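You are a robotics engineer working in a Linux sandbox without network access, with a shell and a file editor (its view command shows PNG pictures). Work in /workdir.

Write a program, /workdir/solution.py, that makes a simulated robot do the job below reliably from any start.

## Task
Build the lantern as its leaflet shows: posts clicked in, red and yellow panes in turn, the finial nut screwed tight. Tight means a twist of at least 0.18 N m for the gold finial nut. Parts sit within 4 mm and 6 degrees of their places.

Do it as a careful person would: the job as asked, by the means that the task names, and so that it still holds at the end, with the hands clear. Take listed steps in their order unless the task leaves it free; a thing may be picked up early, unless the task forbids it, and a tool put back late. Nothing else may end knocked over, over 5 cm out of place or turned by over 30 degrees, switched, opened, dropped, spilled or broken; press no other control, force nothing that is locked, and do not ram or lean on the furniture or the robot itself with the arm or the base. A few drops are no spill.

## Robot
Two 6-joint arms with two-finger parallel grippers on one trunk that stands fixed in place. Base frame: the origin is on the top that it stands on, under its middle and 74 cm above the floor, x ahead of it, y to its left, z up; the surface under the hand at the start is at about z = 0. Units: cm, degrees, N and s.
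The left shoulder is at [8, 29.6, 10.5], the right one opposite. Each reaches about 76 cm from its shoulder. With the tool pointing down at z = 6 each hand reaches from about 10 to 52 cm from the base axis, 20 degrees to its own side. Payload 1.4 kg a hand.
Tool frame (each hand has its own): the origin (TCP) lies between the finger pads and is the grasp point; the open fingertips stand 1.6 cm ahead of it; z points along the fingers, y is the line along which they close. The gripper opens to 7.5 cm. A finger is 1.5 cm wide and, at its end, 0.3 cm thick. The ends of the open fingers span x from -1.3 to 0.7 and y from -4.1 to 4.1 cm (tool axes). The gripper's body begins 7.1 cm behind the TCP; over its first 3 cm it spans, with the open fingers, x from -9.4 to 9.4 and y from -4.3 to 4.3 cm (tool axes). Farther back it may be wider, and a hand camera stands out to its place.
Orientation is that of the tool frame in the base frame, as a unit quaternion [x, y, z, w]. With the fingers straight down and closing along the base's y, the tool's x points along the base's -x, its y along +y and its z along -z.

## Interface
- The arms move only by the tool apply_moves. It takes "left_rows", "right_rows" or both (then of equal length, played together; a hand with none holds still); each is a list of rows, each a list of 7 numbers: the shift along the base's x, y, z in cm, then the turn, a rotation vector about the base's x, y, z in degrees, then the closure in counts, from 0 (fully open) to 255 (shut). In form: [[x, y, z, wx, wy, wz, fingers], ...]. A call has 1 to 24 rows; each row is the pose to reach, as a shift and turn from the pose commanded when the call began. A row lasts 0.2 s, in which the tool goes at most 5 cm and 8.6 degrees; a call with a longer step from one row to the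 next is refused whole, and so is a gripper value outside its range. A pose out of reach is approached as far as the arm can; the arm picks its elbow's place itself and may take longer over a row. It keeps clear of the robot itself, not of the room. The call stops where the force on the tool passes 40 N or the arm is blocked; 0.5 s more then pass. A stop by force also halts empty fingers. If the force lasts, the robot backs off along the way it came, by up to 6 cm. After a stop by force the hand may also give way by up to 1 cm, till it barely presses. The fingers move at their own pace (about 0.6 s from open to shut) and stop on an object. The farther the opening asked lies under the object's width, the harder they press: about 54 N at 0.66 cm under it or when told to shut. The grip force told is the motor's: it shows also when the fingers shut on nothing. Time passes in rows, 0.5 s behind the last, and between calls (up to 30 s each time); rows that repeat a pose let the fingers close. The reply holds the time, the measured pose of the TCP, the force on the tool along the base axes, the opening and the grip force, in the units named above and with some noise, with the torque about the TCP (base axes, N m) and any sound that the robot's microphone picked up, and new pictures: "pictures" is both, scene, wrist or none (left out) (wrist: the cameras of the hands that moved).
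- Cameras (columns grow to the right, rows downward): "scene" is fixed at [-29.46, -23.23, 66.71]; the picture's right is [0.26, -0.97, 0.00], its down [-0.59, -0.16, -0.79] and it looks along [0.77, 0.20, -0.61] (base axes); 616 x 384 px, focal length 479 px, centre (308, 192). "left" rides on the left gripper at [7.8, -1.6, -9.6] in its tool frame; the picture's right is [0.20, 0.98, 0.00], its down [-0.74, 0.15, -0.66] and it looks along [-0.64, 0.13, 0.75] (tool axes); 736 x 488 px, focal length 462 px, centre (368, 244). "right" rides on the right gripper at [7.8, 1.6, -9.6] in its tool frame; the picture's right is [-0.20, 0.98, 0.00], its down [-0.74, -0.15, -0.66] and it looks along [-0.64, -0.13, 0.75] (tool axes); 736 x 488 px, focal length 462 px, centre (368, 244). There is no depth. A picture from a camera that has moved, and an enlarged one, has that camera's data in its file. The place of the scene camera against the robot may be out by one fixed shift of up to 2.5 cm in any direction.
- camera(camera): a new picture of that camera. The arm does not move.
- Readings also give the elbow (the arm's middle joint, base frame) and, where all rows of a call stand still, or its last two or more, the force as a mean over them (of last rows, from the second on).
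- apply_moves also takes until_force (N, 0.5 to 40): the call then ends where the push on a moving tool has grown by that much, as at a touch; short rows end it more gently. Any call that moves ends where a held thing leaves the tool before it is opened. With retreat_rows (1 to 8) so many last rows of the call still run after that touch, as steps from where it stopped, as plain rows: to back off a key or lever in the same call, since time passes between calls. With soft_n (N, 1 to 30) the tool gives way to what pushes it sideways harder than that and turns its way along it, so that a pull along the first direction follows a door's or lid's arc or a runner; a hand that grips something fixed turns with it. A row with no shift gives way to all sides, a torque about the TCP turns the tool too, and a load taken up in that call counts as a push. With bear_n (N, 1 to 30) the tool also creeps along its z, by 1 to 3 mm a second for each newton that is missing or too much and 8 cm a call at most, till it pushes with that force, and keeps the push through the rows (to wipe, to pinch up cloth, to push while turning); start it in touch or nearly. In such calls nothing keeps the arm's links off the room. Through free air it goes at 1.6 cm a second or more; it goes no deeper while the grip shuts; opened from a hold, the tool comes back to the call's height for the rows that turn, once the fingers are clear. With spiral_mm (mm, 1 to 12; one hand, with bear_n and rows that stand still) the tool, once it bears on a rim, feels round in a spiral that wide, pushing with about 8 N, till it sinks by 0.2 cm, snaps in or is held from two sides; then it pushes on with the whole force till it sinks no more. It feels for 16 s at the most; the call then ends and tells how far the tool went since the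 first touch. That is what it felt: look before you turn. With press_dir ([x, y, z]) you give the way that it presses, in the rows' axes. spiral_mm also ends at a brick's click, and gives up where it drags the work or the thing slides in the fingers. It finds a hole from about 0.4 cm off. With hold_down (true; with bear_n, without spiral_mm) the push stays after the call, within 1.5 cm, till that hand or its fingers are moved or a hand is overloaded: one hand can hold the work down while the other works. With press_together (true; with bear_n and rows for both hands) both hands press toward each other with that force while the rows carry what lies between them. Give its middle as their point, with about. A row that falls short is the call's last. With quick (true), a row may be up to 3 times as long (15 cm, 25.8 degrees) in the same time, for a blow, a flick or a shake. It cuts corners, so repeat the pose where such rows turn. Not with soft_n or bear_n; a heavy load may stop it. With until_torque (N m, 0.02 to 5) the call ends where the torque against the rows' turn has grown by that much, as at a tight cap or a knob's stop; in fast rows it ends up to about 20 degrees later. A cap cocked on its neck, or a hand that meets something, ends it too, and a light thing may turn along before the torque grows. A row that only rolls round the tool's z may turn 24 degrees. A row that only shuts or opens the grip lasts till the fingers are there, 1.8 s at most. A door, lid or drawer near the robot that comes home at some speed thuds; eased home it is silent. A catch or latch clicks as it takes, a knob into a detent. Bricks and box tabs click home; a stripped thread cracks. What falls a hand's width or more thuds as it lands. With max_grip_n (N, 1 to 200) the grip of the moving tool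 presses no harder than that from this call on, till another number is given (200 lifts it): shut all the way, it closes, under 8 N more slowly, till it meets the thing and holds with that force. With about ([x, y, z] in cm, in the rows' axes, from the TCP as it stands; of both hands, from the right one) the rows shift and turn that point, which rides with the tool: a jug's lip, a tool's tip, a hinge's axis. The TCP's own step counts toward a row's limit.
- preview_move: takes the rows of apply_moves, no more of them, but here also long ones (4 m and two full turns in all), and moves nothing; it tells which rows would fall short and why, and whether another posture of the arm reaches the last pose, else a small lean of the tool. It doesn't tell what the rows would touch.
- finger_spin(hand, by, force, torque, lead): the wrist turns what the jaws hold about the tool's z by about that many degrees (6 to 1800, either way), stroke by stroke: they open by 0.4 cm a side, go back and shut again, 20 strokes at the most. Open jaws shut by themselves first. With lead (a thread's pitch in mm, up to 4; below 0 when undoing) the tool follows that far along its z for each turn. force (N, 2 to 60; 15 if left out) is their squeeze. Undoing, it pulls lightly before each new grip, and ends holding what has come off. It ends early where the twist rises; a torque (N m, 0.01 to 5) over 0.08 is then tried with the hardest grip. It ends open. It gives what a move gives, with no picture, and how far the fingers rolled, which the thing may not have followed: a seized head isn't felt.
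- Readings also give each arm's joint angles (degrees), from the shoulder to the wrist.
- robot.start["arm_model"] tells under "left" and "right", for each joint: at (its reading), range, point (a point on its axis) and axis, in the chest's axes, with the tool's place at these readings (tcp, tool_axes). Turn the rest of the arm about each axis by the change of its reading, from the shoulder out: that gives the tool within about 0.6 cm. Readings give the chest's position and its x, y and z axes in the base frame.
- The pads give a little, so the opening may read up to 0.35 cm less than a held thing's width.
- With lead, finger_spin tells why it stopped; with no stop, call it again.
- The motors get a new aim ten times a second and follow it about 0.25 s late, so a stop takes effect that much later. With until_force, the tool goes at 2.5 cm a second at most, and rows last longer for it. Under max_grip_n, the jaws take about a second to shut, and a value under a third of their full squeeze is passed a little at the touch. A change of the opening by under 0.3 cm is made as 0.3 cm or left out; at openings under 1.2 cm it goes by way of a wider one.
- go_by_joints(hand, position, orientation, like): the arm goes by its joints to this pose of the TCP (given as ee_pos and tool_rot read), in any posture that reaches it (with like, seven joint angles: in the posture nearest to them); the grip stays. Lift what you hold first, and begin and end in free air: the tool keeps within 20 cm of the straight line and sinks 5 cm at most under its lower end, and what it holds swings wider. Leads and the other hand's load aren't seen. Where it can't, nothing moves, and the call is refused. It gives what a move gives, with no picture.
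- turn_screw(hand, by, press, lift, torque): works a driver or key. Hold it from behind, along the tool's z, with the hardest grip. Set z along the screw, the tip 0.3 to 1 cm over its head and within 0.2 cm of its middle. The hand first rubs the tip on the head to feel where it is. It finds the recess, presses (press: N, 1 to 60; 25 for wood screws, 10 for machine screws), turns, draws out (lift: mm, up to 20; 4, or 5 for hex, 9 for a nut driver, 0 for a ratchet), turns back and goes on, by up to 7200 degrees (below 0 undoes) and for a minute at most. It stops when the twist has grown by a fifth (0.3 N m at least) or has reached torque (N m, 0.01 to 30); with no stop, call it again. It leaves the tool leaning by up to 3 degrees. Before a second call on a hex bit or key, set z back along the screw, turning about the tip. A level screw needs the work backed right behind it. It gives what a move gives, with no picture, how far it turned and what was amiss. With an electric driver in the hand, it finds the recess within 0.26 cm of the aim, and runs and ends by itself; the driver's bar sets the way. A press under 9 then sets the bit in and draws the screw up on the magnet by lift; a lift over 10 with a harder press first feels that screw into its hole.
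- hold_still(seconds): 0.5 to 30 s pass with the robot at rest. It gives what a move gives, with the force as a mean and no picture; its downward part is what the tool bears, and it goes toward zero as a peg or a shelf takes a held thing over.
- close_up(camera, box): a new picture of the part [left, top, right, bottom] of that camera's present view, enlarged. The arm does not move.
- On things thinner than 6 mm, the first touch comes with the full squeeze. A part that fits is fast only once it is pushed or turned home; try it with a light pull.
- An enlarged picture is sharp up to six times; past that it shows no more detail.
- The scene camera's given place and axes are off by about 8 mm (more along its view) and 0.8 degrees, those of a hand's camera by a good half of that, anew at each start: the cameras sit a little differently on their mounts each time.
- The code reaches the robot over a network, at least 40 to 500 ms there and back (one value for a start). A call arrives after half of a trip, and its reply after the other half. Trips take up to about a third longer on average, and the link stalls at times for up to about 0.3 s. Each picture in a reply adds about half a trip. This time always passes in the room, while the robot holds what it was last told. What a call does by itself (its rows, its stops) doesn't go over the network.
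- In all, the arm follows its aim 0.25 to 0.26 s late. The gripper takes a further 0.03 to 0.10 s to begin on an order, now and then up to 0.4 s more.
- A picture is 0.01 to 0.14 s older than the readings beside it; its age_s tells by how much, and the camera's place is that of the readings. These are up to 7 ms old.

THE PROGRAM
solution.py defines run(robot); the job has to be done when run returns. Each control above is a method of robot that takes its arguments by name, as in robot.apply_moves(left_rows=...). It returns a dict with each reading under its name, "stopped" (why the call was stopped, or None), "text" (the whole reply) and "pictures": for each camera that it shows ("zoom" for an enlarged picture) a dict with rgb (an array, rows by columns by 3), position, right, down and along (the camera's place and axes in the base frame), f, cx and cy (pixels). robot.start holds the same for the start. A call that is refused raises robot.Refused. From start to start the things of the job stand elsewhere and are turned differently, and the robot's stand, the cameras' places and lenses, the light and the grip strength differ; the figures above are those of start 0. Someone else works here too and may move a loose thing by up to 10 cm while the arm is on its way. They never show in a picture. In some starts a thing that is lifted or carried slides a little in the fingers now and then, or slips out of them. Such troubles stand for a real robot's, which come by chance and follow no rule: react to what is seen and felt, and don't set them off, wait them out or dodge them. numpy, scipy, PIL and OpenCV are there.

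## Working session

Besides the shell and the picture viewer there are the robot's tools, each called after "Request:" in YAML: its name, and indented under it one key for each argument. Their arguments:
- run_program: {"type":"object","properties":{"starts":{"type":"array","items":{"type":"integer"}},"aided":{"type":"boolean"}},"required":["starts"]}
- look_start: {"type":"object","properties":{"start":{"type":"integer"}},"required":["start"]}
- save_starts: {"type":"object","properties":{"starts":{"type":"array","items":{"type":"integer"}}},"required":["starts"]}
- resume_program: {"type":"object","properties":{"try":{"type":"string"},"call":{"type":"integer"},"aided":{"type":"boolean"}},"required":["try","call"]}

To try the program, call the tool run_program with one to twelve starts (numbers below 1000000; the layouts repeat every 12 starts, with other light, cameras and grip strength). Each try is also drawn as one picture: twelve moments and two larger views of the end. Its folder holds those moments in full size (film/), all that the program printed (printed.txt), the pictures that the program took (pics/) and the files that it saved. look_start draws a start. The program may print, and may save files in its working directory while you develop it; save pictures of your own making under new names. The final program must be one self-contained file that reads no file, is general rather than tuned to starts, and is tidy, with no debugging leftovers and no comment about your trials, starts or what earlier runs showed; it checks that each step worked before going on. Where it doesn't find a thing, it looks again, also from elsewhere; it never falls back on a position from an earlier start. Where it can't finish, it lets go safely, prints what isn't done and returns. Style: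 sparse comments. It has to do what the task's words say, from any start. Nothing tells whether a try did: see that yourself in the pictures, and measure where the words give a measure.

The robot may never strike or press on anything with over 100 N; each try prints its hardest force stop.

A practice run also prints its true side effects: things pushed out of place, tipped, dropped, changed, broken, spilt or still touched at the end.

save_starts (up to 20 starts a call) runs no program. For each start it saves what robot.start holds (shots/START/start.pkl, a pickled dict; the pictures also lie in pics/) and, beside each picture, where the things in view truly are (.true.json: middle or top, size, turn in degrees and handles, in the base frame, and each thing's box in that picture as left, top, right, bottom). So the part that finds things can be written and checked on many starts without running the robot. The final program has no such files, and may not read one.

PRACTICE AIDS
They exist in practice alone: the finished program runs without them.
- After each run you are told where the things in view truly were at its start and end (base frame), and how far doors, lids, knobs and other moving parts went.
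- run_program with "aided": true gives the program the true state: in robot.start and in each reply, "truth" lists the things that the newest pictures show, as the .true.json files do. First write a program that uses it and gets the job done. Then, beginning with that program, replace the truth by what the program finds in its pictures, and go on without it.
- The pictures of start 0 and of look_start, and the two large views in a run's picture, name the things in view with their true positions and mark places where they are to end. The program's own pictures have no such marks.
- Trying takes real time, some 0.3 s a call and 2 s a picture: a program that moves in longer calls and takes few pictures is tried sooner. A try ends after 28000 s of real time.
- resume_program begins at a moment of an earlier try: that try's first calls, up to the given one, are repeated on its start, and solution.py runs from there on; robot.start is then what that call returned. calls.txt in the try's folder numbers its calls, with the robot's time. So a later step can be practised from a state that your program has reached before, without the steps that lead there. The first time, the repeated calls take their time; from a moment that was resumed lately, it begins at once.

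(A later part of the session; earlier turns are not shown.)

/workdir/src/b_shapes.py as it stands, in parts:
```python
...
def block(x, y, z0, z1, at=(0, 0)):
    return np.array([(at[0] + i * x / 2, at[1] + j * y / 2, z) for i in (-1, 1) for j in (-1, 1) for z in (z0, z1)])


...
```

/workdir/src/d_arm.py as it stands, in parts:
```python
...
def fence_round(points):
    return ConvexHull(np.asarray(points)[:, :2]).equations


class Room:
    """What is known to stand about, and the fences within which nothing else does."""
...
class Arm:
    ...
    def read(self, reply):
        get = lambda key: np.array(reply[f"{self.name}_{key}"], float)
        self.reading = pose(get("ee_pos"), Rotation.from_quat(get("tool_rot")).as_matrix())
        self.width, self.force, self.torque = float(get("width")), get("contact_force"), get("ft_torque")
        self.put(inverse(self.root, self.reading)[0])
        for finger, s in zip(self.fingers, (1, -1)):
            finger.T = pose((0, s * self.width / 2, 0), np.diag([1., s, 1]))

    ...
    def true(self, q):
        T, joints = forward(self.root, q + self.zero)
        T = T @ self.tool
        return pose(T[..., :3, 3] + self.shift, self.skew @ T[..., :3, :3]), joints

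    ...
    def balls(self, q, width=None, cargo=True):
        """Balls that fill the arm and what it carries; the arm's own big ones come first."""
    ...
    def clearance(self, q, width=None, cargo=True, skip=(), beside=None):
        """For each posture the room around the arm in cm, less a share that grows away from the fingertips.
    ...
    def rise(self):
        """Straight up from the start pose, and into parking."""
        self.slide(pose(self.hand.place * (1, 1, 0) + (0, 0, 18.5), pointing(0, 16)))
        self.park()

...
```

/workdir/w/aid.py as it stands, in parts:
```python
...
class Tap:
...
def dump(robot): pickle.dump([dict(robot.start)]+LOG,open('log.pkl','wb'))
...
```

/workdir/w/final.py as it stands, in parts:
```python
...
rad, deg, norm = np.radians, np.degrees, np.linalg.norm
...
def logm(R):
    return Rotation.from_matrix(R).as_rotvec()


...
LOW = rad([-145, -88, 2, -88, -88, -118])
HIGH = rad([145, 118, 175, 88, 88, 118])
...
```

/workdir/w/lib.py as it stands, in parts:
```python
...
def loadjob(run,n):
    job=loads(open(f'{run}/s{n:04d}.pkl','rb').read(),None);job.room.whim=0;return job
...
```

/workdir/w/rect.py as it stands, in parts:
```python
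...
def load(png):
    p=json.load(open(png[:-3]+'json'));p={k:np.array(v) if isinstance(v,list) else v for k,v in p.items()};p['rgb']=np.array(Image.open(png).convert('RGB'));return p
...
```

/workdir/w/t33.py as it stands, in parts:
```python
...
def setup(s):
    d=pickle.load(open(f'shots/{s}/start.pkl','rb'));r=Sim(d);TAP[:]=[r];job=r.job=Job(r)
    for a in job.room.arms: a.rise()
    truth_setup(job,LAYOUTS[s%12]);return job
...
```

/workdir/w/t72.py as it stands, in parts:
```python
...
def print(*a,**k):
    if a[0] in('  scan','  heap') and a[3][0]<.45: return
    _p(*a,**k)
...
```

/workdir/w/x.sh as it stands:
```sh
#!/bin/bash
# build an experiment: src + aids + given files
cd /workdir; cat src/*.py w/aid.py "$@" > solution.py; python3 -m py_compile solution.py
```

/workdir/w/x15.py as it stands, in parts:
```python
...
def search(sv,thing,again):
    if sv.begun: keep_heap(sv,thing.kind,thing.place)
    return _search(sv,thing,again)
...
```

```bash
cd /workdir; cat w/aid.py | head -90; for s in 4 9 7; do echo == $s; grep "CUT" runs/039_start$s/log.txt | cut -c1-330 | head -8; done
```

```text
# ---- development aids (never in the final file)
import pickle,time,traceback
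from PIL import Image
LOG=[]
class Tap:
    def __init__(s,r): TAP[:]=[s];s.r=r;s.start=r.start;s.Refused=r.Refused;s.truth=r.start.get('truth');s.last=r.start;s.tag='';s.n=0;s.pics=0;s.hard=None
    def __getattr__(s,k):
        f=getattr(s.r,k)
        def g(**kw):
            o=f(**kw);s.n+=1
            if 'time' in o: s.last=o
            h=[l for l in o.get('text','').split('\n') if 'hardest press' in l]
            if h and h!=s.hard:
                s.hard=h;print('  PRESS',s.n,k,h,{a:o.get(a) for a in ('left_joint angles','right_joint angles','left_elbow','right_elbow','left_ee_pos','right_ee_pos')},[l[:250] for l in o['text'].split('\n') if not l.startswith(('left_','right_','chest','time','stops so')) and 'allow a turn' not in l],[f.name for f in traceback.extract_stack()[-6:-1]])
            if o.get('pictures'):
                s.truth=o.get('truth');s.pics+=1;_note(s.truth)
                if 0: LOG.append(dict(tag=s.tag,n=s.n,pictures={c:dict(p) for c,p in o['pictures'].items()},cam=kw.get('camera'),truth=o.get('truth'),last={a:b for a,b in s.last.items() if a not in('pictures','truth')}))
            return o
        return g
def dump(robot): pickle.dump([dict(robot.start)]+LOG,open('log.pkl','wb'))
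KINDS={'lantern base':'base','lantern roof':'roof','lantern post':'post','red lantern pane':'red','yellow lantern pane':'yellow','ring light':'ring','gold finial nut':'nut'}
def true_pose(t):
    k=KINDS[t['name']];c=np.array(t['centre'],float)
    if k=='nut' or t['tilt']>30: 
        R=rz(t["yaw"])@ry(t["tilt"]);return pose(c-R[:,2]*t['size'][2]/2,R)
    return pose([c[0],c[1],t['foot_top_z'][0]],rz(t['yaw']))
def truth_nodes(things): return [Node(KINDS[t['name']],true_pose(t)) for t in things or [] if t['name'] in KINDS]
def show(a,tag=''):
    r=a.reply;print(f"  [{a.robot.n}] {tag}",a.name,'lag',((a.reading-a.command)[:3,3]*10).round(1),'F',a.force,'tq',a.torque,'w',a.width,[l[:170] for l in r['text'].split('\n') if not l.startswith(('left_','right_','chest','time','stops so')) and 'allow a turn' not in l])
def keep(job,fit):
    V=[v for v,_ in fit.looks];N=list(set(n for t in list(fit.things)+[v.camera for v in V]+list(fit.free)+[t for _,T in fit.looks for t in T] for n in t.chain()));I={n:i for i,n in enumerate(N)};I[None]=None
    pickle.dump(dict(nodes=[(n.kind,n.T,I[n.parent]) for n in N],looks=[(v.key,I[v.camera],[I[t] for t in T]) for v,T in fit.looks],free={I[n]:x for n,x in fit.free.items()},things=[I[t] for t in fit.things],truth=TAP[0].truth),open(f'k{TAP[0].n:04d}.pkl','wb'))
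import builtins
def print0(*a,**k):
    if TAP and not getattr(TAP[0],'offline',0):
        with open('dbg.txt','a') as f: builtins.print(*a,file=f)
    else: builtins.print(*a,**k)
_vi=View.__init__
def _view_init(s,p,c):
    _vi(s,p,c);s.key=(np.round(p['position'],2).tolist(),float(p['f']),TAP[0].pics if TAP else 0)
View.__init__=_view_init;TAP=[]
def draw(fit,view):
    im=(255*(np.clip(view.rgb,0,255)/255)**.8).astype(np.uint8)
    for o,goal,value,reach,noise in getattr(fit,'jobs',[]):
        if o.view is not view: continue
        uv=view.project(o.points())[0];miss=goal-(uv*o.normal).sum(1)[:,None]
        hit=((np.abs(miss)<2.5*noise[:,None])&(value>.25)).any(1)
        for u,h in zip(uv,hit): cv2.circle(im,tuple(np.round(u*8).astype(int)),7,(0,255,0) if h else (0,0,255),-1,cv2.LINE_AA,3)
    return im
def report(job,fit,tag):
    n=TAP[0].n;s=[]
    for k,(view,tg) in enumerate(fit.looks):
        s.append('/'.join('%.2f:%d'%fit.support([t],view) for t in tg if t.parent is None or t.parent.kind=='palm')+' all %.2f:%d'%fit.support(None,view))
        Image.fromarray(draw(fit,view)).save(f'f{n:04d}_{k}_{tag.replace(" ","_")}.jpg',quality=88)
    mv=' '.join(f"{nd.kind}({apart(T0,nd.T)[0]*10:.1f},{apart(T0,nd.T)[1]:.1f})" for nd,(T0,_) in fit.free.items() if nd.parent is None or nd.parent.kind=='palm')
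    print(f'  [{n}] {tag}:',' | '.join(s),mv)
def true_of(job,node):
    if node is None: return None
    L=[t for t in TAP[0].truth or [] if KINDS.get(t['name'])==node.kind]
    if not L: return None
    c=apply(node.world(),[0,0,L[0]['size'][2]/2]);t=min(L,key=lambda t:norm(c-t['centre']));return (np.round(c-t['centre'],1).tolist(),t['centre'],t['yaw'],t['tilt'])
def rough_racks(room):
    for kinds,rack in ((('post',),'post rack'),(('red','yellow'),'pane rack')):
        P=room.of(*kinds);R=P[0].T[:3,:3];X=np.array([p.place for p in P])@R
        c=(X.min(0)+X.max(0))/2;c[2]=0;room.things.append(Node(rack,pose(R@c,R)))
def truth_setup(job,truth):
    room=job.room;room.things=truth_nodes(truth);rough_racks(room);room.widen(room.things);room.floor=0
    for p in room.of('post'): p.attach(room.of('post rack')[0])
    for p in room.of('red','yellow'): p.attach(room.of('pane rack')[0])
    job.survey.begun=True;job.base=room.of('base')[0];room.seats=[s for r in room.of('post rack','pane rack') for s in rack_seats(r)]
    for s in room.seats: s.part=min(room.of('post','red','yellow'),key=lambda p:norm(p.place-s.node.place));s.part.rest=s.part.T.copy()
    job.steps=lantern_seats(job.base,room.arms);room.seats+=job.steps
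import io,zlib,base64
class Saver(pickle.Pickler):
    def persistent_id(s,o):
        if isinstance(o,type) and globals().get(o.__name__) is o and o.__module__==Trouble.__module__: return ('c',o.__name__)
        if isinstance(o,Tap): return ('r',0)
        if isinstance(o,Hold): return ('h',[(k,v.index(o)) for k,v in HOLDS.items() if o in v][0])
        if isinstance(o,list):
            for k,v in SHAPE.items():
                if o is v: return ('s',k)
def dumps(o):
    b=io.BytesIO();Saver(b).dump(o);return b.getvalue()
def loads(b,robot=None):
    class L(pickle.Unpickler):
        def persistent_load(s,p): return {'c':lambda k:globals()[k],'r':lambda k:robot,'s':lambda k:SHAPE.get(k),'h':lambda k:HOLDS[k[0]][k[1]]}[p[0]](p[1])
    return L(io.BytesIO(b)).load()
def checkpoint(job):
    shots,job.survey.shots=job.survey.shots,[];r=TAP[0]
== 4
  CUT right 200 q [76. 46. 57. 68. 20. 37.] tcp [ 9.92 16.32  5.87] cam [ 6.24  9.72 16.18] elbow [10.99, -9.51, 28.69] F [-1.1 -2.7  1.1] ["right hand out of reach, approached as far as the arm can: row 1 (row 1: the arm would meet the robot's body; short by 1.4 cm and 0.0 degrees)", "right joints allow a turn about the tool's 
  CUT right 243 q [72. 48. 60. 64. 32. 32.] tcp [10.51 16.58  5.08] cam [ 8.78  9.02 15.25] elbow [12.5, -9.52, 28.3] F [1.  0.7 1.7] ["right hand out of reach, approached as far as the arm can: row 1 (row 1: the arm would meet the robot's body; short by 1.0 cm and 0.0 degrees)", "right joints allow a turn about the tool's z of:
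  CUT right 274 q [78. 40. 68. 59. 18. 40.] tcp [ 9.32 15.98  5.64] cam [ 4.89  9.02 15.4 ] elbow [10.0, -11.5, 30.7] F [ 0.  -0.9  0.6] ["right hand out of reach, approached as far as the arm can: row 1 (row 1: the arm would meet the robot's body; short by 0.6 cm and 0.0 degrees)", "right joints allow a turn about the tool's z 
  CUT left 303 q [-75.  -2. 129.  81. -16.  82.] tcp [ 8.83 17.93  5.43] cam [18.93 19.63 13.44] elbow [6.3, 29.0, 36.9] F [ 0.7 -1.9  0. ] ["left hand out of reach, approached as far as the arm can: row 3 (row 3: the arm would meet the robot's body; short by 0.9 cm and 0.0 degrees)", "left joints allow a turn about the tool's z
  CUT left 304 q [-75.  -2. 130.  81. -16.  82.] tcp [ 8.84 17.94  5.45] cam [18.93 19.68 13.47] elbow [6.3, 29.0, 36.9] F [ 2.  -1.6  0.3] ["left hand out of reach, approached as far as the arm can: row 1 (row 1: the arm would meet the robot's body; short by 0.9 cm and 0.0 degrees)", "left joints allow a turn about the tool's z
  CUT right 333 q [70. 50. 65. 59. 43. 27.] tcp [10.29 16.5   3.75] cam [10.68  8.02 13.31] elbow [13.59, -9.21, 27.59] F [-2.6 -4.1  0.3] ["right hand out of reach, approached as far as the arm can: row 2 (row 2: the arm would meet the robot's body; short by 0.5 cm and 0.0 degrees)", "right joints allow a turn about the tool's 
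  CUT left 363 q [-51. -14. 137.  76.  -5. -92.] tcp [ 9.27 16.81  5.32] cam [ 7.37  8.16 14.84] elbow [3.41, 33.31, 36.19] F [1.7 0.5 1.7] ["left hand out of reach, approached as far as the arm can: row 2 (row 2: the arm would meet the robot's body; short by 1.3 cm and 0.0 degrees)", "left joints allow a turn about the tool's z
  CUT left 393 q [-39. -12. 138.  75. -11. -81.] tcp [10.05 17.3   5.69] cam [10.03  9.56 16.13] elbow [3.29, 32.21, 36.28] F [ 2.  -0.6  1.5] ["left hand out of reach, approached as far as the arm can: row 1 (row 1: the arm would meet the robot's body; short by 0.6 cm and 0.0 degrees)", "left joints allow a turn about the tool'
== 9
  CUT left 95 q [-47.   1. 106.  69. -38. -33.] tcp [15.77  4.04 15.36] cam [12.4   9.64 25.49] elbow [7.8, 27.99, 36.91] F [-0.6  1.8 -1.1] ["left joints allow a turn about the tool's z of: [160.0, -80.0]", 'stopped in row 6 (left hand): the held thing left the tool; the commanded pose is now the measured one']
  CUT right 369 q [ 84. -14. 132.  76.   1. -49.] tcp [  9.93 -17.11   6.81] cam [ 14.78 -21.45  17.1 ] elbow [5.49, -34.08, 36.2] F [ 0.2 -0.3  1.1] ["right hand out of reach, approached as far as the arm can: row 1 (row 1: the arm would meet the robot's body; short by 1.1 cm and 0.0 degrees)", "right joints allow a turn about 
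  CUT right 398 q [ 84. -14. 132.  76.   1. -49.] tcp [ 10.   -17.2    6.86] cam [ 14.79 -21.45  17.21] elbow [5.6, -34.11, 36.21] F [0.2 1.5 1.3] ["right hand out of reach, approached as far as the arm can: row 1 (row 1: the arm would meet the robot's body; short by 1.1 cm and 0.0 degrees)", "right joints allow a turn about the
  CUT left 428 q [-87.  29.  81.  46.   5. -47.] tcp [  9.16 -16.1    6.07] cam [ 1.35 -9.3  12.24] elbow [6.79, 15.11, 33.51] F [-0.7 -0.3  2.5] ["left hand out of reach, approached as far as the arm can: row 1 (row 1: the arm would meet the robot's body; short by 0.6 cm and 0.0 degrees)", "left joints allow a turn about the to
  CUT left 458 q [-74.  38.  78.  32. -33.   6.] tcp [ 13.67 -20.41   4.35] cam [15.03 -8.76  7.15] elbow [10.9, 12.29, 31.28] F [-1.4  4.4 -0.5] ["left hand out of reach, approached as far as the arm can: row 4 (row 4: the arm would meet the robot's body; short by 1.1 cm and 0.0 degrees)", "left joints allow a turn about the to
  CUT right 483 q [ 77. -17. 133.  75.   4. -54.] tcp [ 10.94 -17.21   7.04] cam [ 16.1  -22.36  16.79] elbow [4.71, -35.6, 35.71] F [1.  0.4 1.3] ["right hand out of reach, approached as far as the arm can: row 5 (row 5: the arm would meet the robot's body; short by 0.5 cm and 2.0 degrees)", "right joints allow a turn about the
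  CUT left 512 q [-80.  32.  80.  46. -12. -43.] tcp [ 10.43 -15.86   5.54] cam [ 4.67 -8.77 13.42] elbow [8.92, 14.28, 32.88] F [-0.4  0.8  1.6] ["left hand out of reach, approached as far as the arm can: row 1 (row 1: the arm would meet the robot's body; short by 0.4 cm and 0.0 degrees)", "left joints allow a turn about the to
  CUT left 542 q [-87.  29.  81.  45.   5. -47.] tcp [  9.22 -16.03   5.9 ] cam [ 1.41 -9.27 12.12] elbow [6.9, 15.11, 33.48] F [-0.7  3.3 -0.8] ["left hand out of reach, approached as far as the arm can: row 1 (row 1: the arm would meet the robot's body; short by 0.8 cm and 0.0 degrees)", "left joints allow a turn about the too
== 7
  CUT left 608 q [-82.  55.  46.  61.  39. -51.] tcp [ 22.11 -20.11   3.8 ] cam [  9.62 -18.01   5.53] elbow [9.28, 6.68, 25.69] F [-0.7  9.6 -0.9] ["left hand out of reach, approached as far as the arm can: row 2 (row 2: the arm would meet the robot's body; short by 0.5 cm and 0.0 degrees)", "left joints allow a turn about the 
  CUT left 702 q [-83.  49.  52.  61.  24. 112.] tcp [ 24.65 -21.69   9.  ] cam [ 27.93 -19.15  21.09] elbow [8.83, 8.19, 27.7] F [-0.5  1.1  0.8] ['left hand out of reach, approached as far as the arm can: row 15 (row 15: the arm would meet the other arm; short by 1.0 cm and 2.0 degrees)', "left joints allow a turn about the to
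  CUT left 732 q [-84.  52.  51.  64.  25. 113.] tcp [ 23.47 -21.11   6.45] cam [ 26.82 -19.99  18.73] elbow [8.4, 7.21, 26.69] F [-0.2 -3.7  0. ] ['left hand out of reach, approached as far as the arm can: row 1 (row 1: the arm would meet the other arm; short by 0.8 cm and 3.0 degrees)', "left joints allow a turn about the tool
  CUT left 733 q [-84.  52.  51.  64.  25. 113.] tcp [ 23.46 -21.11   6.43] cam [ 26.81 -19.99  18.71] elbow [8.43, 7.21, 26.61] F [-1.  -0.8  0.7] ['left hand out of reach, approached as far as the arm can: row 1 (row 1: the arm would meet the other arm; short by 3.5 cm and 5.0 degrees)', "left joints allow a turn about the too
  CUT left 735 q [-84.  52.  50.  65.  25. 113.] tcp [ 23.58 -21.25   6.8 ] cam [ 26.88 -20.03  19.08] elbow [8.4, 7.2, 26.5] F [-0.8  6.5 -1. ] ['left hand out of reach, approached as far as the arm can: row 1 (row 1: the arm would meet the other arm; short by 2.7 cm and 4.0 degrees)', "left joints allow a turn about the tool's
  CUT left 737 q [-84.  52.  50.  65.  25. 113.] tcp [ 23.59 -21.25   6.8 ] cam [ 26.89 -20.03  19.08] elbow [8.4, 7.2, 26.5] F [-0.7  5.9 -1.3] ['left hand out of reach, approached as far as the arm can: row 1 (row 1: the arm would meet the other arm; short by 3.2 cm and 4.0 degrees)', "left joints allow a turn about the tool's
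  CUT left 738 q [-84.  52.  50.  65.  25. 113.] tcp [ 23.59 -21.26   6.8 ] cam [ 26.89 -20.04  19.08] elbow [8.4, 7.2, 26.5] F [-0.2  5.8  0. ] ['left hand out of reach, approached as far as the arm can: row 1 (row 1: the arm would meet the other arm; short by 1.6 cm and 4.0 degrees)', "left joints allow a turn about the tool's
  CUT left 740 q [-84.  52.  50.  65.  25. 113.] tcp [ 23.59 -21.26   6.8 ] cam [ 26.89 -20.04  19.08] elbow [8.4, 7.12, 26.5] F [-1.7  4.8  0.2] ['left hand out of reach, approached as far as the arm can: row 1 (row 1: the arm would meet the other arm; short by 3.3 cm and 5.0 degrees)', "left joints allow a turn about the tool'
```

View /workdir/start0/pics/000_scene.png

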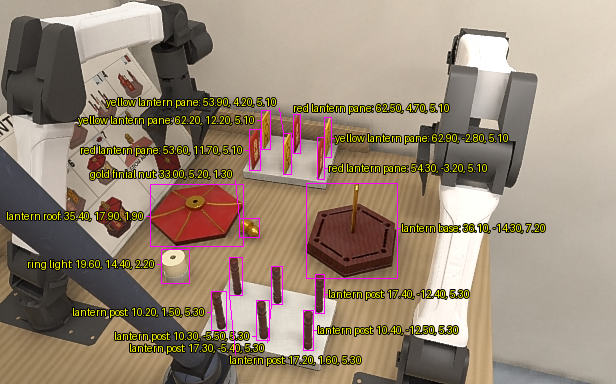

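```bash
cd /workdir; cat > w/x16.py <<'E'
def run(robot):
    robot=Tap(robot);room=Room(robot);out=[]
    for arm in room.arms: arm.rise()
    rnd=np.random.default_rng(0)
    for arm in room.arms:
        q=rnd.uniform(np.maximum(LOW+.1,[-1.65,-9,-9,-9,-1.25,-9]),np.minimum(HIGH-.1,[1.65,9,9,9,1.25,9]),(400000,6))
        T=arm.true(q)[0];p=T[:,:3,3]
        q=q[(p[:,0]>0)&(p[:,0]<26)&(np.abs(p[:,1])<34)&(p[:,2]>1)&(p[:,2]<16)&(T[:,2,2]<-.3)]
        room.floor=0;room.low_fence=room.high_fence=fence_round(block(300,300,0,1))
        g=arm.clearance(q);q=q[g>-.5][:500];print(arm.name,len(q))
        for qq in q:
            T=arm.true(qq)[0]
            rows=[[*(S[:3,3]-arm.command[:3,3]).tolist(),*deg(logm(S[:3,:3]@arm.command[:3,:3].T)).tolist(),arm.closure] for S in arm.true(arm.q+np.linspace(0,1,5)[1:,None]*(qq-arm.q))[0]]
            try: t=robot.preview_move(**{arm.name+'_rows':rows})['text']
            except robot.Refused as e: t='REF '+str(e)
            out.append((arm.name,qq,arm.q,t))
    pickle.dump((out,[a.mount for a in room.arms]),open('probe.pkl','wb'))
    for o in out[:6]: print(o[3][:400])
E
w/x.sh w/x16.py
```

```text
(no output)
```

Request:
run_program:
  starts: [4]

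```text
start 4: the program ran to its end; ended at 241 s after 1006 calls; force stops 0; side effects: none; picture: runs/040_start4/film.png
truly, at the start (base frame, cm): lantern base middle [23.4, -10.6, 7.2], turned 94.0 degrees; red lantern pane middle [29.9, -33.0, 5.1], turned -89.0 degrees; yellow lantern pane middle [30.0, -41.6, 5.1], turned -89.0 degrees; red lantern pane middle [37.5, -41.5, 5.1], turned -89.0 degrees; yellow lantern pane middle [37.4, -32.9, 5.1], turned -89.0 degrees; red lantern pane middle [44.9, -32.8, 5.1], turned -89.0 degrees; yellow lantern pane middle [45.0, -41.4, 5.1], turned -89.0 degrees; ring light middle [49.8, 14.5, 2.2], turned -154.0 degrees; lantern roof middle [47.8, -15.4, 1.9], turned -100.0 degrees; lantern post middle [26.4, 20.6, 5.3], turned -91.0 degrees; lantern post middle [26.3, 13.6, 5.3], turned -91.0 degrees; lantern post middle [33.4, 20.4, 5.3], turned -91.0 degrees; lantern post middle [33.3, 13.4, 5.3], turned -91.0 degrees; lantern post middle [40.4, 20.3, 5.3], turned -91.0 degrees; lantern post middle [40.3, 13.3, 5.3], turned -91.0 degrees; gold finial nut middle [44.3, 2.8, 1.3], turned 176.0 degrees
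truly, at the end (base frame, cm): lantern base middle [23.4, -10.6, 7.2], turned 94.0 degrees; red lantern pane middle [29.9, -33.0, 5.1], turned -89.0 degrees; yellow lantern pane middle [30.0, -41.6, 5.1], turned -89.0 degrees; red lantern pane middle [37.5, -41.5, 5.1], turned -89.0 degrees; yellow lantern pane middle [37.4, -32.9, 5.1], turned -89.0 degrees; red lantern pane middle [44.9, -32.8, 5.1], turned -89.0 degrees; yellow lantern pane middle [45.0, -41.4, 5.1], turned -89.0 degrees; ring light middle [49.8, 14.5, 2.2], turned -154.0 degrees; lantern roof middle [47.8, -15.4, 1.9], turned -100.0 degrees; lantern post middle [40.4, 20.3, 5.3], turned -91.0 degrees; lantern post middle [40.3, 13.3, 5.3], turned -91.0 degrees; gold finial nut middle [44.3, 2.8, 1.3], turned 176.0 degrees; fork carton middle [31.0, 29.4, 2.8], turned -90.0 degrees; short gold divider middle [31.0, 33.4, 1.8], turned 0.0 degrees; long gold divider middle [38.5, 36.9, 1.8], turned 0.0 degrees; pane holder middle [37.4, -37.2, 1.0], turned -89.0 degrees
left 500
right 500
every row is in reach
every row is in reach
every row is in reach
every row is in reach
every row is in reach
every row is in reach
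```

```bash
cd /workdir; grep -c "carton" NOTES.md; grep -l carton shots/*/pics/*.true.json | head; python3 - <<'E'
import pickle,re,collections
out,m=pickle.load(open('runs/040_start4/probe.pkl','rb'))
print(collections.Counter(re.sub(r'[-\d.]+','#',o[3])[:200] for o in out).most_common(12))
E
```

```text
0
[('every row is in reach', 971), ('right hand would fall short: row # (row #: joint # at its end (# is at the shoulder); short by # cm and # degrees; another posture of the arm reaches the last pose)', 9), ("left hand would fall short: row # (row #: the arm would meet the robot's body; short by # cm and # degrees; no clear posture reaches the last pose from here; it does with the tool turned by [#, #, #] ", 8), ('left hand would fall short: row # (row #: joint # at its end (# is at the shoulder); short by # cm and # degrees; another posture of the arm reaches the last pose)', 2), ("left hand would fall short: row # (row #: the arm would meet the robot's body; short by # cm and # degrees; no clear posture reaches the last pose from here)", 2), ("right hand would fall short: row # (row #: the arm would meet the robot's body; short by # cm and # degrees; another posture of the arm reaches the last pose)", 2), ("right hand would fall short: row # (row #: the arm would meet the robot's body; short by # cm and # degrees; no clear posture reaches the last pose from here; it does with the tool turned by [#, #, #]", 2), ("right hand would fall short: row # (row #: the arm would meet the robot's body; short by # cm and # degrees; no clear posture reaches the last pose from here)", 1), ('right hand would fall short: row # (row #: the arm would meet the other arm; short by # cm and # degrees; no clear posture reaches the last pose from here)', 1), ('right hand would fall short: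 row # (row #: the arm would meet the other arm; short by # cm and # degrees; another posture of the arm reaches the last pose)', 1), ("right hand would fall short: row #, # (row #: the arm would meet the robot's body; short by # cm and # degrees; another posture of the arm reaches the last pose)", 1)]
```

View /workdir/runs/040_start4/film.png

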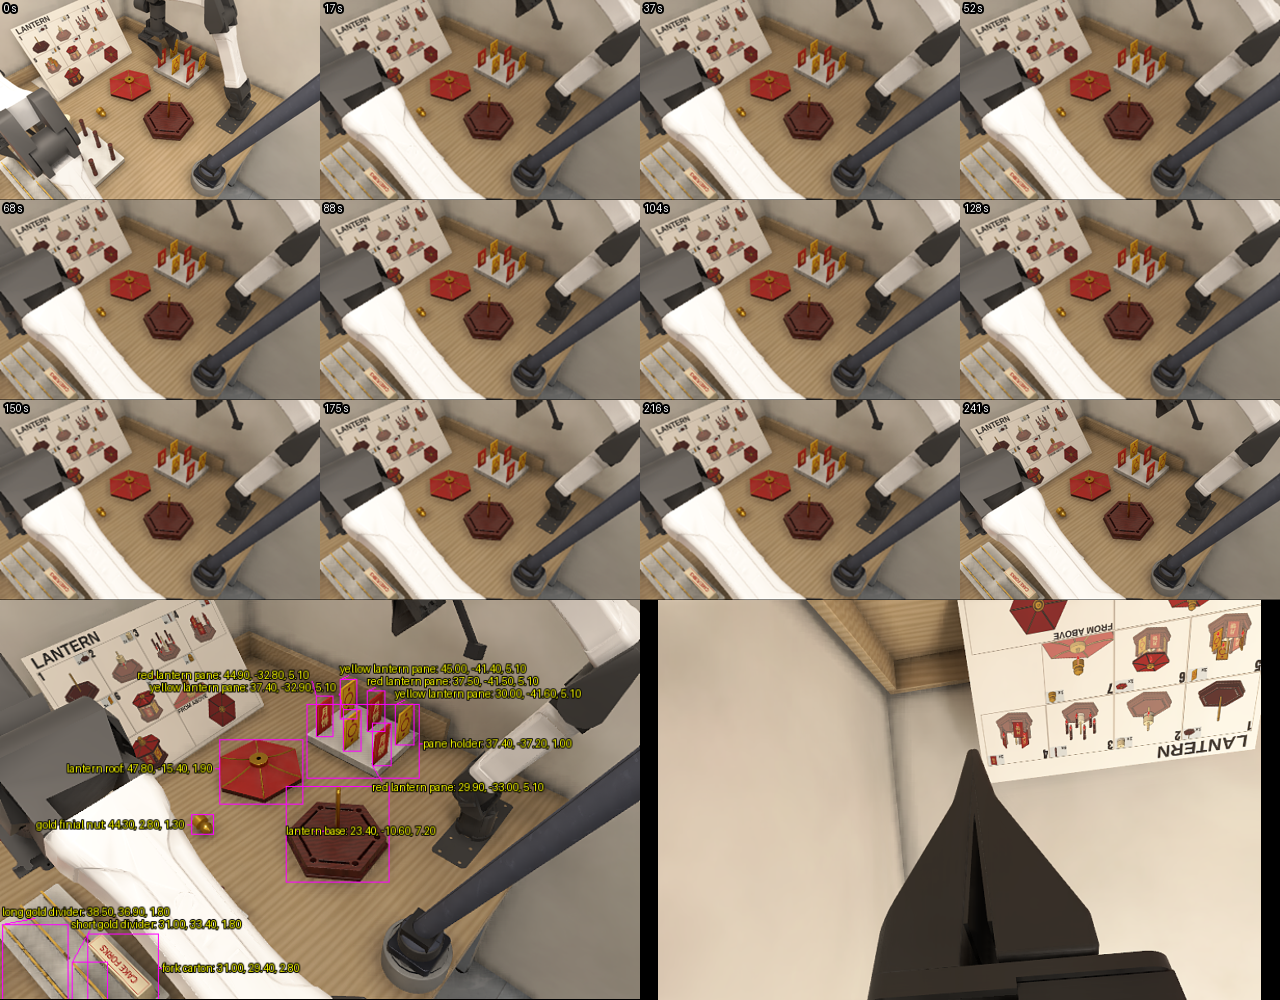

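```bash
cd /workdir; sed -n 1,40p w/lib.py | cut -c1-220; cat > w/t70.py <<'E'
import sys;sys.path.insert(0,'w')
from lib import *
import pickle,re
job=loadjob('runs/039_start4',200) if 0 else None
E
cat w/t33.py | head -50 | cut -c1-200
```

```text
import glob
exec(''.join(open(f).read() for f in sorted(glob.glob('/workdir/src/*.py'))))
exec(open('/workdir/w/dev.py').read());exec(open('/workdir/w/aid.py').read())
np.set_printoptions(suppress=True,precision=2,linewidth=180)
class Fake:
    class Refused(Exception): pass
    def __init__(s,start): s.start=start
def loadfit(run,n):
    k=pickle.load(open(f'{run}/k{n:04d}.pkl','rb'));P=sorted((f for f in glob.glob(run+'/pics/*.png') if '/000_' not in f),key=lambda f:int(f.split('/')[-1].split('_')[0]))
    N=[Node(kind,T) for kind,T,_ in k['nodes']]
    for nd,(_,_,p) in zip(N,k['nodes']): nd.parent=None if p is None else N[p]
    looks=[]
    for (pos,f,i),c,T in k['looks']:
        p=loadpng(P[i-1]);assert norm(p['position']-pos)<.05,(p['position'],pos)
        looks.append((View(p,N[c]),[N[t] for t in T]))
    return Fit(looks,{N[i]:x for i,x in k['free'].items()},[N[i] for i in k['things']]),k['truth']
def loadjob(run,n):
    job=loads(open(f'{run}/s{n:04d}.pkl','rb').read(),None);job.room.whim=0;return job
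def loadshots(job,run,a,b):
    out=[]
    for f in sorted(glob.glob(run+'/pics/*.png'),key=lambda f:int(f.split('/')[-1].split('_')[0])):
        n,name=f.split('/')[-1][:-4].split('_')
        if a<=int(n)<=b and name in HANDS:
            p=loadpng(f);arm=getattr(job.room,name);o=job.room.other(arm)
            for x in (arm,o): x.shift,x.skew,x.width=np.zeros(3),np.eye(3),0
            o.put(o.solve(o.parking())[0]);arm.put(inverse(arm.root,campose(p)@inv(arm.mount))[0]);out.append(Shot(p,arm));out[-1].name=n
    return out
# dry run with a perfect robot and no vision
exec(open('w/lib.py').read())
import sys;exec(open('w/layout_table.py').read())
class Done(Exception): pass
class Sim(Fake):
    def __init__(s,start):
        s.start=start;s.last={k:v for k,v in start.items() if k!='pictures'};s.n=0;s.t=0;s.truth=None;s.offline=1;s.pics=0;s.strokes=0
    def apply_moves(s,left_rows=None,right_rows=None,**o):
        name='left' if left_rows else 'right';rows=np.array(left_rows or right_rows);s.n+=1;s.t+=.2*len(rows)+.8;r=s.last=dict(s.last,stopped=None,text='',time=s.t)
        R0=Rotation.from_quat(r[name+'_tool_rot']).as_matrix();P=pose(np.array(r[name+'_ee_pos'])+rows[:,:3],expm(rad(rows[:,3:6]))@R0)
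        A=np.r_[pose(r[name+'_ee_pos'],R0)[None],P];st=np.array([apart(a,b) for a,b in zip(A,A[1:])]).max(0)
        assert st[0]<5 and st[1]<8.6,st
        arm=getattr(s.job.room,name);room=inverse(arm.root,P)[1]
        if room.min()<-1.5: print('  REACH',name,room.min().round(1),traceback.extract_stack()[-4].name,traceback.extract_stack()[-3].name)
        r[name+'_ee_pos']=P[-1,:3,3];r[name+'_tool_rot']=Rotation.from_matrix(P[-1,:3,:3]).as_quat()
        w=7.5*(1-rows[-1,6]/255)
        if rows[-1,6]==255 and 'max_grip_n' in o and s.job.plan: w=s.job.plan.hold.width
        elif rows[-1,6]==255: w=r[name+'_width'] if arm.closure==255 and getattr(arm,'was',0)==255 else 0
        arm.was=rows[-1,6];r[name+'_width']=w
        if traceback.extract_stack()[-4].name=='press': r['text']='heard: snap'
        if 'until_torque' in o:
            s.strokes+=1;r[name+'_ft_torque']=[0,0,.5*(s.strokes>3)]
            if s.strokes>3: r['text']='the torque grew';r['stopped']='x';r[name+'_ee_pos']=P[0,:3,3];r[name+'_tool_rot']=Rotation.from_matrix(P[0,:3,:3]).as_quat()
        return r
class Good:
    def support(s,*a): return 1,100
Job.fix=lambda *a,**k:Good();show=peek=nut_hook=checkpoint=on_cut=lambda *a:0;true_of=lambda *a:0
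Survey.review=lambda s:0
_lag=Arm.lag
Arm.lag=lambda a:-1 if a.robot.strokes==1 else _lag(a)
_p=print
def print(*a,**k):
    if not str(a[0]).startswith(('  miss','  confirm')): _p(*a,**k)
def setup(s):
    d=pickle.load(open(f'shots/{s}/start.pkl','rb'));r=Sim(d);TAP[:]=[r];job=r.job=Job(r)
    for a in job.room.arms: a.rise()
    truth_setup(job,LAYOUTS[s%12]);return job
if __name__=='__main__':
  for s in map(int,sys.argv[1:]):
    print('== layout',s);t0=time.time()
    try: job=setup(s);job.build()
    except Exception: traceback.print_exc(file=sys.stdout)
    print('cpu',round(time.time()-t0),'calls',job.robot.n,'t',round(job.robot.t),flush=True)
```

```bash
cd /workdir; cat > w/t70.py <<'E'
exec(open('w/t33.py').read().split("if __name__")[0])
import re
job=setup(4);room=job.room
out,m=pickle.load(open('runs/040_start4/probe.pkl','rb'))
data=[]
for name,q,q0,t in out:
    if 'joint' in t[:70] : continue
    if 'other arm' in t: continue
    bad='body' in t
    if bad and 'row 4 (' not in t: print('early',t[:80]); continue
    short=float(re.search(r'short by ([\d.]+)',t).group(1)) if bad else 0
    data.append((name,q,bad,short))
for s in (4,9,7):
    for l in open(f'runs/039_start{s}/log.txt'):
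        if 'CUT' in l and "robot's body" in l:
            data.append((l.split()[1],rad(np.array(re.search(r'q \[(.*?)\]',l).group(1).split(),float)),True,-1))
for name,q,bad,short in data:
    if bad:
        arm=getattr(room,name);P,r=arm.balls(q[None],0);P=P[0]
        s=[]
        for root,tag in ((room.left.root,'L'),(room.right.root,'R'),(np.zeros(3),'T')):
            d=norm((P-root)[:,:2],axis=1)-r;d[:3]=99;d[P[:,2]-r>16]=99;k=d.argmin();s.append(f'{tag} {d[k]:.1f} #{k} z{P[k,2]:.0f}')
        print(name,deg(q).round(),short,arm.true(q)[0][:3,3].round(1),s)
pickle.dump(data,open('w/body.pkl','wb'))
E
python3 w/t70.py
```

```text
early right hand would fall short: row 3, 4 (row 3: the arm would meet the robot's bod
left [-48. -30. 150.  58.  49. -54.] 0.6 [21.  28.7  5.2] ['L 5.3 #11 z6', 'R 43.2 #10 z19', 'T 20.7 #10 z19']
left [-40. -13. 143.  78. -44.  88.] 2.2 [ 6.5 18.6  5.4] ['L 5.6 #27 z13', 'R 41.2 #16 z13', 'T 15.0 #69 z14']
left [-84.  37.  85.  10.  58. -50.] 1.5 [ 23.8 -22.5   8.4] ['L 43.3 #9 z18', 'R 6.9 #11 z5', 'T 16.2 #9 z18']
left [ 22. -50. 149.  50. -67.  51.] 2.6 [23.7 22.  13.6] ['L 5.9 #11 z9', 'R 53.7 #74 z14', 'T 27.9 #27 z17']
left [-80.  -6. 151.  29.  68. -12.] 1.3 [23.7 17.6  5.4] ['L 5.7 #11 z5', 'R 31.3 #10 z13', 'T 7.7 #10 z13']
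left [-13. -34. 164.  16. -38. -10.] 1.5 [20.7 15.6  2.3] ['L 5.8 #11 z6', 'R 46.7 #76 z1', 'T 21.6 #11 z6']
left [-48.  -9. 158.  44. -58. -88.] 1.0 [2.5 9.5 6.7] ['L 7.6 #16 z5', 'R 38.6 #76 z6', 'T 8.4 #76 z6']
left [-56.  17. 134.  81.  40. -81.] 0.6 [16.6 27.   3.6] ['L 9.8 #11 z5', 'R 36.4 #7 z17', 'T 16.0 #35 z14']
left [-76.   3. 136.  71.  59. -73.] 0.9 [20.9 20.2  6.1] ['L 9.0 #11 z5', 'R 31.3 #10 z13', 'T 8.6 #35 z18']
left [ -91.   10.  141.   79.   -5. -100.] 8.4 [ 0.2 24.1  2.4] ['L 6.1 #16 z12', 'R 32.4 #7 z18', 'T 4.6 #7 z18']
right [  76.  -18.  138.   72.   38. -110.] 9.8 [  2.7 -13.8   5.7] ['L 37.2 #27 z12', 'R 9.4 #26 z14', 'T 7.6 #12 z17']
right [ 85.  29. 108.  -7.  10.  46.] 7.1 [ 4.5 22.   2.7] ['L 6.4 #39 z2', 'R 31.8 #7 z20', 'T 6.8 #7 z20']
right [  79.    4.  140.   75.  -29. -112.] 4.3 [ 19.7 -20.7   4. ] ['L 33.3 #10 z10', 'R 7.2 #16 z12', 'T 8.5 #10 z10']
right [-40. -76. 162.  39.  45. -50.] 7.0 [ 24.5 -33.4   9.6] ['L 45.9 #3 z18', 'R 4.7 #33 z19', 'T 15.7 #3 z18']
right [ 29.  -6. 157.   3.  57.  11.] 0.7 [16.5 -7.9  2.3] ['L 37.8 #39 z2', 'R 8.8 #11 z6', 'T 17.0 #41 z2']
right [76. 46. 57. 68. 20. 37.] -1 [ 9.2 16.8  6.8] ['L 8.6 #21 z15', 'R 37.5 #11 z18', 'T 8.6 #11 z18']
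right [72. 48. 60. 64. 32. 32.] -1 [ 9.9 17.   5.7] ['L 10.2 #21 z14', 'R 36.7 #11 z17', 'T 9.6 #11 z17']
right [78. 40. 68. 59. 18. 40.] -1 [ 7.9 16.5  6.3] ['L 8.2 #16 z15', 'R 36.9 #11 z17', 'T 7.2 #11 z17']
left [-75.  -2. 129.  81. -16.  82.] -1 [ 8.8 18.1  5.5] ['L 10.0 #27 z15', 'R 31.1 #10 z17', 'T 8.3 #16 z11']
left [-75.  -2. 130.  81. -16.  82.] -1 [ 8.6 18.7  5.3] ['L 9.6 #27 z15', 'R 31.4 #10 z17', 'T 8.5 #16 z11']
right [70. 50. 65. 59. 43. 27.] -1 [ 9.4 16.6  4. ] ['L 11.0 #21 z12', 'R 35.6 #11 z15', 'T 9.9 #11 z15']
left [-51. -14. 137.  76.  -5. -92.] -1 [ 8.9 17.1  5.5] ['L 7.7 #21 z14', 'R 35.4 #11 z15', 'T 7.8 #11 z15']
left [-39. -12. 138.  75. -11. -81.] -1 [ 9.9 17.3  5.7] ['L 7.9 #21 z13', 'R 36.8 #11 z17', 'T 10.6 #11 z17']
right [ 81.  32.  82.  47.  34. -72.] -1 [ 7.6 17.5  5.7] ['L 7.3 #12 z17', 'R 38.8 #31 z12', 'T 10.9 #16 z16']
right [73. 47. 63. 62. 32. 33.] -1 [ 8.9 16.7  5.2] ['L 9.6 #21 z13', 'R 36.5 #11 z16', 'T 8.9 #11 z16']
right [69. 52. 61. 61. 43. 27.] -1 [10.4 17.2  4.2] ['L 11.6 #21 z12', 'R 36.3 #11 z15', 'T 11.0 #11 z15']
right [73. 48. 60. 64. 32. 33.] -1 [ 9.1 17.1  5.7] ['L 9.5 #21 z14', 'R 36.9 #11 z17', 'T 9.2 #11 z17']
left [-61. -16. 134.  75.  -3. -52.] -1 [ 7.6 18.1  7.1] ['L 7.8 #31 z15', 'R 40.1 #22 z13', 'T 13.0 #27 z14']
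right [ 84. -14. 132.  76.   1. -49.] -1 [ 10.2 -19.    7.2] ['L 36.5 #12 z13', 'R 8.5 #31 z16', 'T 10.2 #12 z13']
right [ 84. -14. 132.  76.   1. -49.] -1 [ 10.2 -19.    7.2] ['L 36.5 #12 z13', 'R 8.5 #31 z16', 'T 10.2 #12 z13']
left [-87.  29.  81.  46.   5. -47.] -1 [  6.7 -17.    7.5] ['L 37.5 #11 z15', 'R 9.1 #22 z17', 'T 6.9 #11 z15']
left [-74.  38.  78.  32. -33.   6.] -1 [ 11.6 -21.1   5.3] ['L 35.9 #11 z9', 'R 7.7 #12 z18', 'T 12.7 #11 z9']
right [ 77. -17. 133.  75.   4. -54.] -1 [ 11.  -19.1   7.1] ['L 37.1 #12 z13', 'R 8.1 #31 z16', 'T 11.5 #13 z14']
left [-80.  32.  80.  46. -12. -43.] -1 [  7.8 -17.    6.7] ['L 36.5 #11 z16', 'R 8.3 #12 z17', 'T 6.4 #11 z16']
left [-87.  29.  81.  45.   5. -47.] -1 [  6.7 -17.4   7.6] ['L 37.7 #11 z15', 'R 8.8 #22 z17', 'T 7.2 #11 z15']
left [-81.  26.  95.  23.   1. -87.] -1 [ 10.  -21.7   7.1] ['L 40.1 #33 z19', 'R 8.1 #76 z6', 'T 14.2 #38 z17']
left [-80.  32.  79.  47. -11. -43.] -1 [  8.1 -17.1   7. ] ['L 36.6 #11 z16', 'R 8.3 #12 z17', 'T 6.5 #11 z16']
right [ 83. -12. 131.  76.   1. -49.] -1 [ 10.5 -18.7   7.2] ['L 36.1 #12 z13', 'R 9.1 #31 z16', 'T 10.1 #13 z13']
right [ 83. -13. 131.  76.   1. -51.] -1 [ 10.6 -18.5   7.3] ['L 36.0 #12 z13', 'R 8.9 #31 z16', 'T 10.0 #13 z13']
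right [ 69. -10. 139.  79.  -3. -76.] -1 [ 13.7 -24.3   5.2] ['L 35.8 #10 z16', 'R 6.4 #26 z14', 'T 12.7 #10 z16']
left [-86.  29.  81.  46.   4. -47.] -1 [  7.2 -17.    7.5] ['L 37.4 #11 z15', 'R 9.0 #22 z17', 'T 6.8 #11 z15']
left [-82.  55.  46.  61.  39. -51.] -1 [ 21.1 -21.5   4.6] ['L 45.9 #11 z7', 'R 7.8 #9 z20', 'T 17.5 #11 z7']
right [ 18. -41. 149.  36.  -8.   9.] -1 [ 25.9 -25.3   6.6] ['L 51.1 #31 z13', 'R 5.8 #11 z10', 'T 25.2 #11 z10']
```

```bash
cd /workdir; python3 - <<'E'
s=open('w/x16.py').read()
s=s.replace("g=arm.clearance(q);q=q[g>-.5][:500];print(arm.name,len(q))","""q=q[:30000];g=arm.clearance(q);q=q[g>-.5];keepq=[]
        for qq in q:
            P,r=arm.balls(qq[None]);P=P[0,9:];r=r[9:]
            d=min((norm((P-a.root)[:,:2],axis=1)-r+99*(P[:,2]-r>18)).min() for a in room.arms)
            if d<11: keepq.append(qq)
        q=np.array(keepq)[:1200];print(arm.name,len(q))""").replace("400000","900000").replace("p[:,0]<26","p[:,0]<30").replace("<34","<42")
open('w/x16.py','w').write(s)
E
w/x.sh w/x16.py
```

```text
(no output)
```

Request:
run_program:
  starts: [4]

```text
start 4: the program ran to its end; ended at 568 s after 2406 calls; force stops 0; side effects: none; picture: runs/041_start4/film.png
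truly, at the start (base frame, cm): lantern base middle [23.4, -10.6, 7.2], turned 94.0 degrees; red lantern pane middle [29.9, -33.0, 5.1], turned -89.0 degrees; yellow lantern pane middle [30.0, -41.6, 5.1], turned -89.0 degrees; red lantern pane middle [37.5, -41.5, 5.1], turned -89.0 degrees; yellow lantern pane middle [37.4, -32.9, 5.1], turned -89.0 degrees; red lantern pane middle [44.9, -32.8, 5.1], turned -89.0 degrees; yellow lantern pane middle [45.0, -41.4, 5.1], turned -89.0 degrees; ring light middle [49.8, 14.5, 2.2], turned -154.0 degrees; lantern roof middle [47.8, -15.4, 1.9], turned -100.0 degrees; lantern post middle [26.4, 20.6, 5.3], turned -91.0 degrees; lantern post middle [26.3, 13.6, 5.3], turned -91.0 degrees; lantern post middle [33.4, 20.4, 5.3], turned -91.0 degrees; lantern post middle [33.3, 13.4, 5.3], turned -91.0 degrees; lantern post middle [40.4, 20.3, 5.3], turned -91.0 degrees; lantern post middle [40.3, 13.3, 5.3], turned -91.0 degrees; gold finial nut middle [44.3, 2.8, 1.3], turned 176.0 degrees
truly, at the end (base frame, cm): lantern base middle [23.4, -10.6, 7.2], turned 94.0 degrees; red lantern pane middle [29.9, -33.0, 5.1], turned -89.0 degrees; yellow lantern pane middle [30.0, -41.6, 5.1], turned -89.0 degrees; red lantern pane middle [37.5, -41.5, 5.1], turned -89.0 degrees; yellow lantern pane middle [37.4, -32.9, 5.1], turned -89.0 degrees; red lantern pane middle [44.9, -32.8, 5.1], turned -89.0 degrees; yellow lantern pane middle [45.0, -41.4, 5.1], turned -89.0 degrees; ring light middle [49.8, 14.5, 2.2], turned -154.0 degrees; lantern roof middle [47.8, -15.4, 1.9], turned -100.0 degrees; lantern post middle [40.4, 20.3, 5.3], turned -91.0 degrees; lantern post middle [40.3, 13.3, 5.3], turned -91.0 degrees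; gold finial nut middle [44.3, 2.8, 1.3], turned 176.0 degrees; fork carton middle [31.0, 29.4, 2.8], turned -90.0 degrees; short gold divider middle [31.0, 33.4, 1.8], turned 0.0 degrees; long gold divider middle [38.5, 36.9, 1.8], turned 0.0 degrees; pane holder middle [37.4, -37.2, 1.0], turned -89.0 degrees
left 1200
right 1200
every row is in reach
every row is in reach
every row is in reach
every row is in reach
every row is in reach
every row is in reach
```

```bash
cd /workdir
cat > w/t71.py <<'E'
exec(open('w/t33.py').read().split("if __name__")[0])
import re,collections
job=setup(4);room=job.room
data=[]
for run in ('040','041'):
  out,m=pickle.load(open(f'runs/{run}_start4/probe.pkl','rb'))
  print(collections.Counter(('body' in o[3],'other arm' in o[3],'at its end' in o[3]) for o in out))
  for name,q,q0,t in out:
    if 'at its end' in t or 'other arm' in t: continue
    bad='body' in t
    if bad and 'row 4 (' not in t: continue
    short=float(re.search(r'short by ([\d.]+)',t).group(1)) if bad else 0
    data.append((name,q,bad,short))
PB=[];
for name,q,bad,short in data:
    arm=getattr(room,name);P,r=arm.balls(q[None],0);PB.append(P[0])
PB=np.array(PB);bad=np.array([d[2] for d in data]);own=np.array([getattr(room,d[0]).root for d in data])
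pickle.dump((PB,r,bad,own,np.array([d[3] for d in data]),np.array([d[1] for d in data])),open('w/body.pkl','wb'))
print(len(bad),bad.sum(),room.left.root,r[:16])
E
python3 w/t71.py
```

```text
Counter({(False, False, False): 971, (True, False, False): 16, (False, False, True): 11, (False, True, False): 2})
Counter({(False, False, False): 2268, (True, False, False): 106, (False, False, True): 20, (False, True, False): 6})
3358 119 [ 6.   29.99 10.5 ] [4.  4.  4.  4.  4.  4.  4.  4.  4.  4.  4.  2.6 1.7 1.7 1.7 1.7]
```

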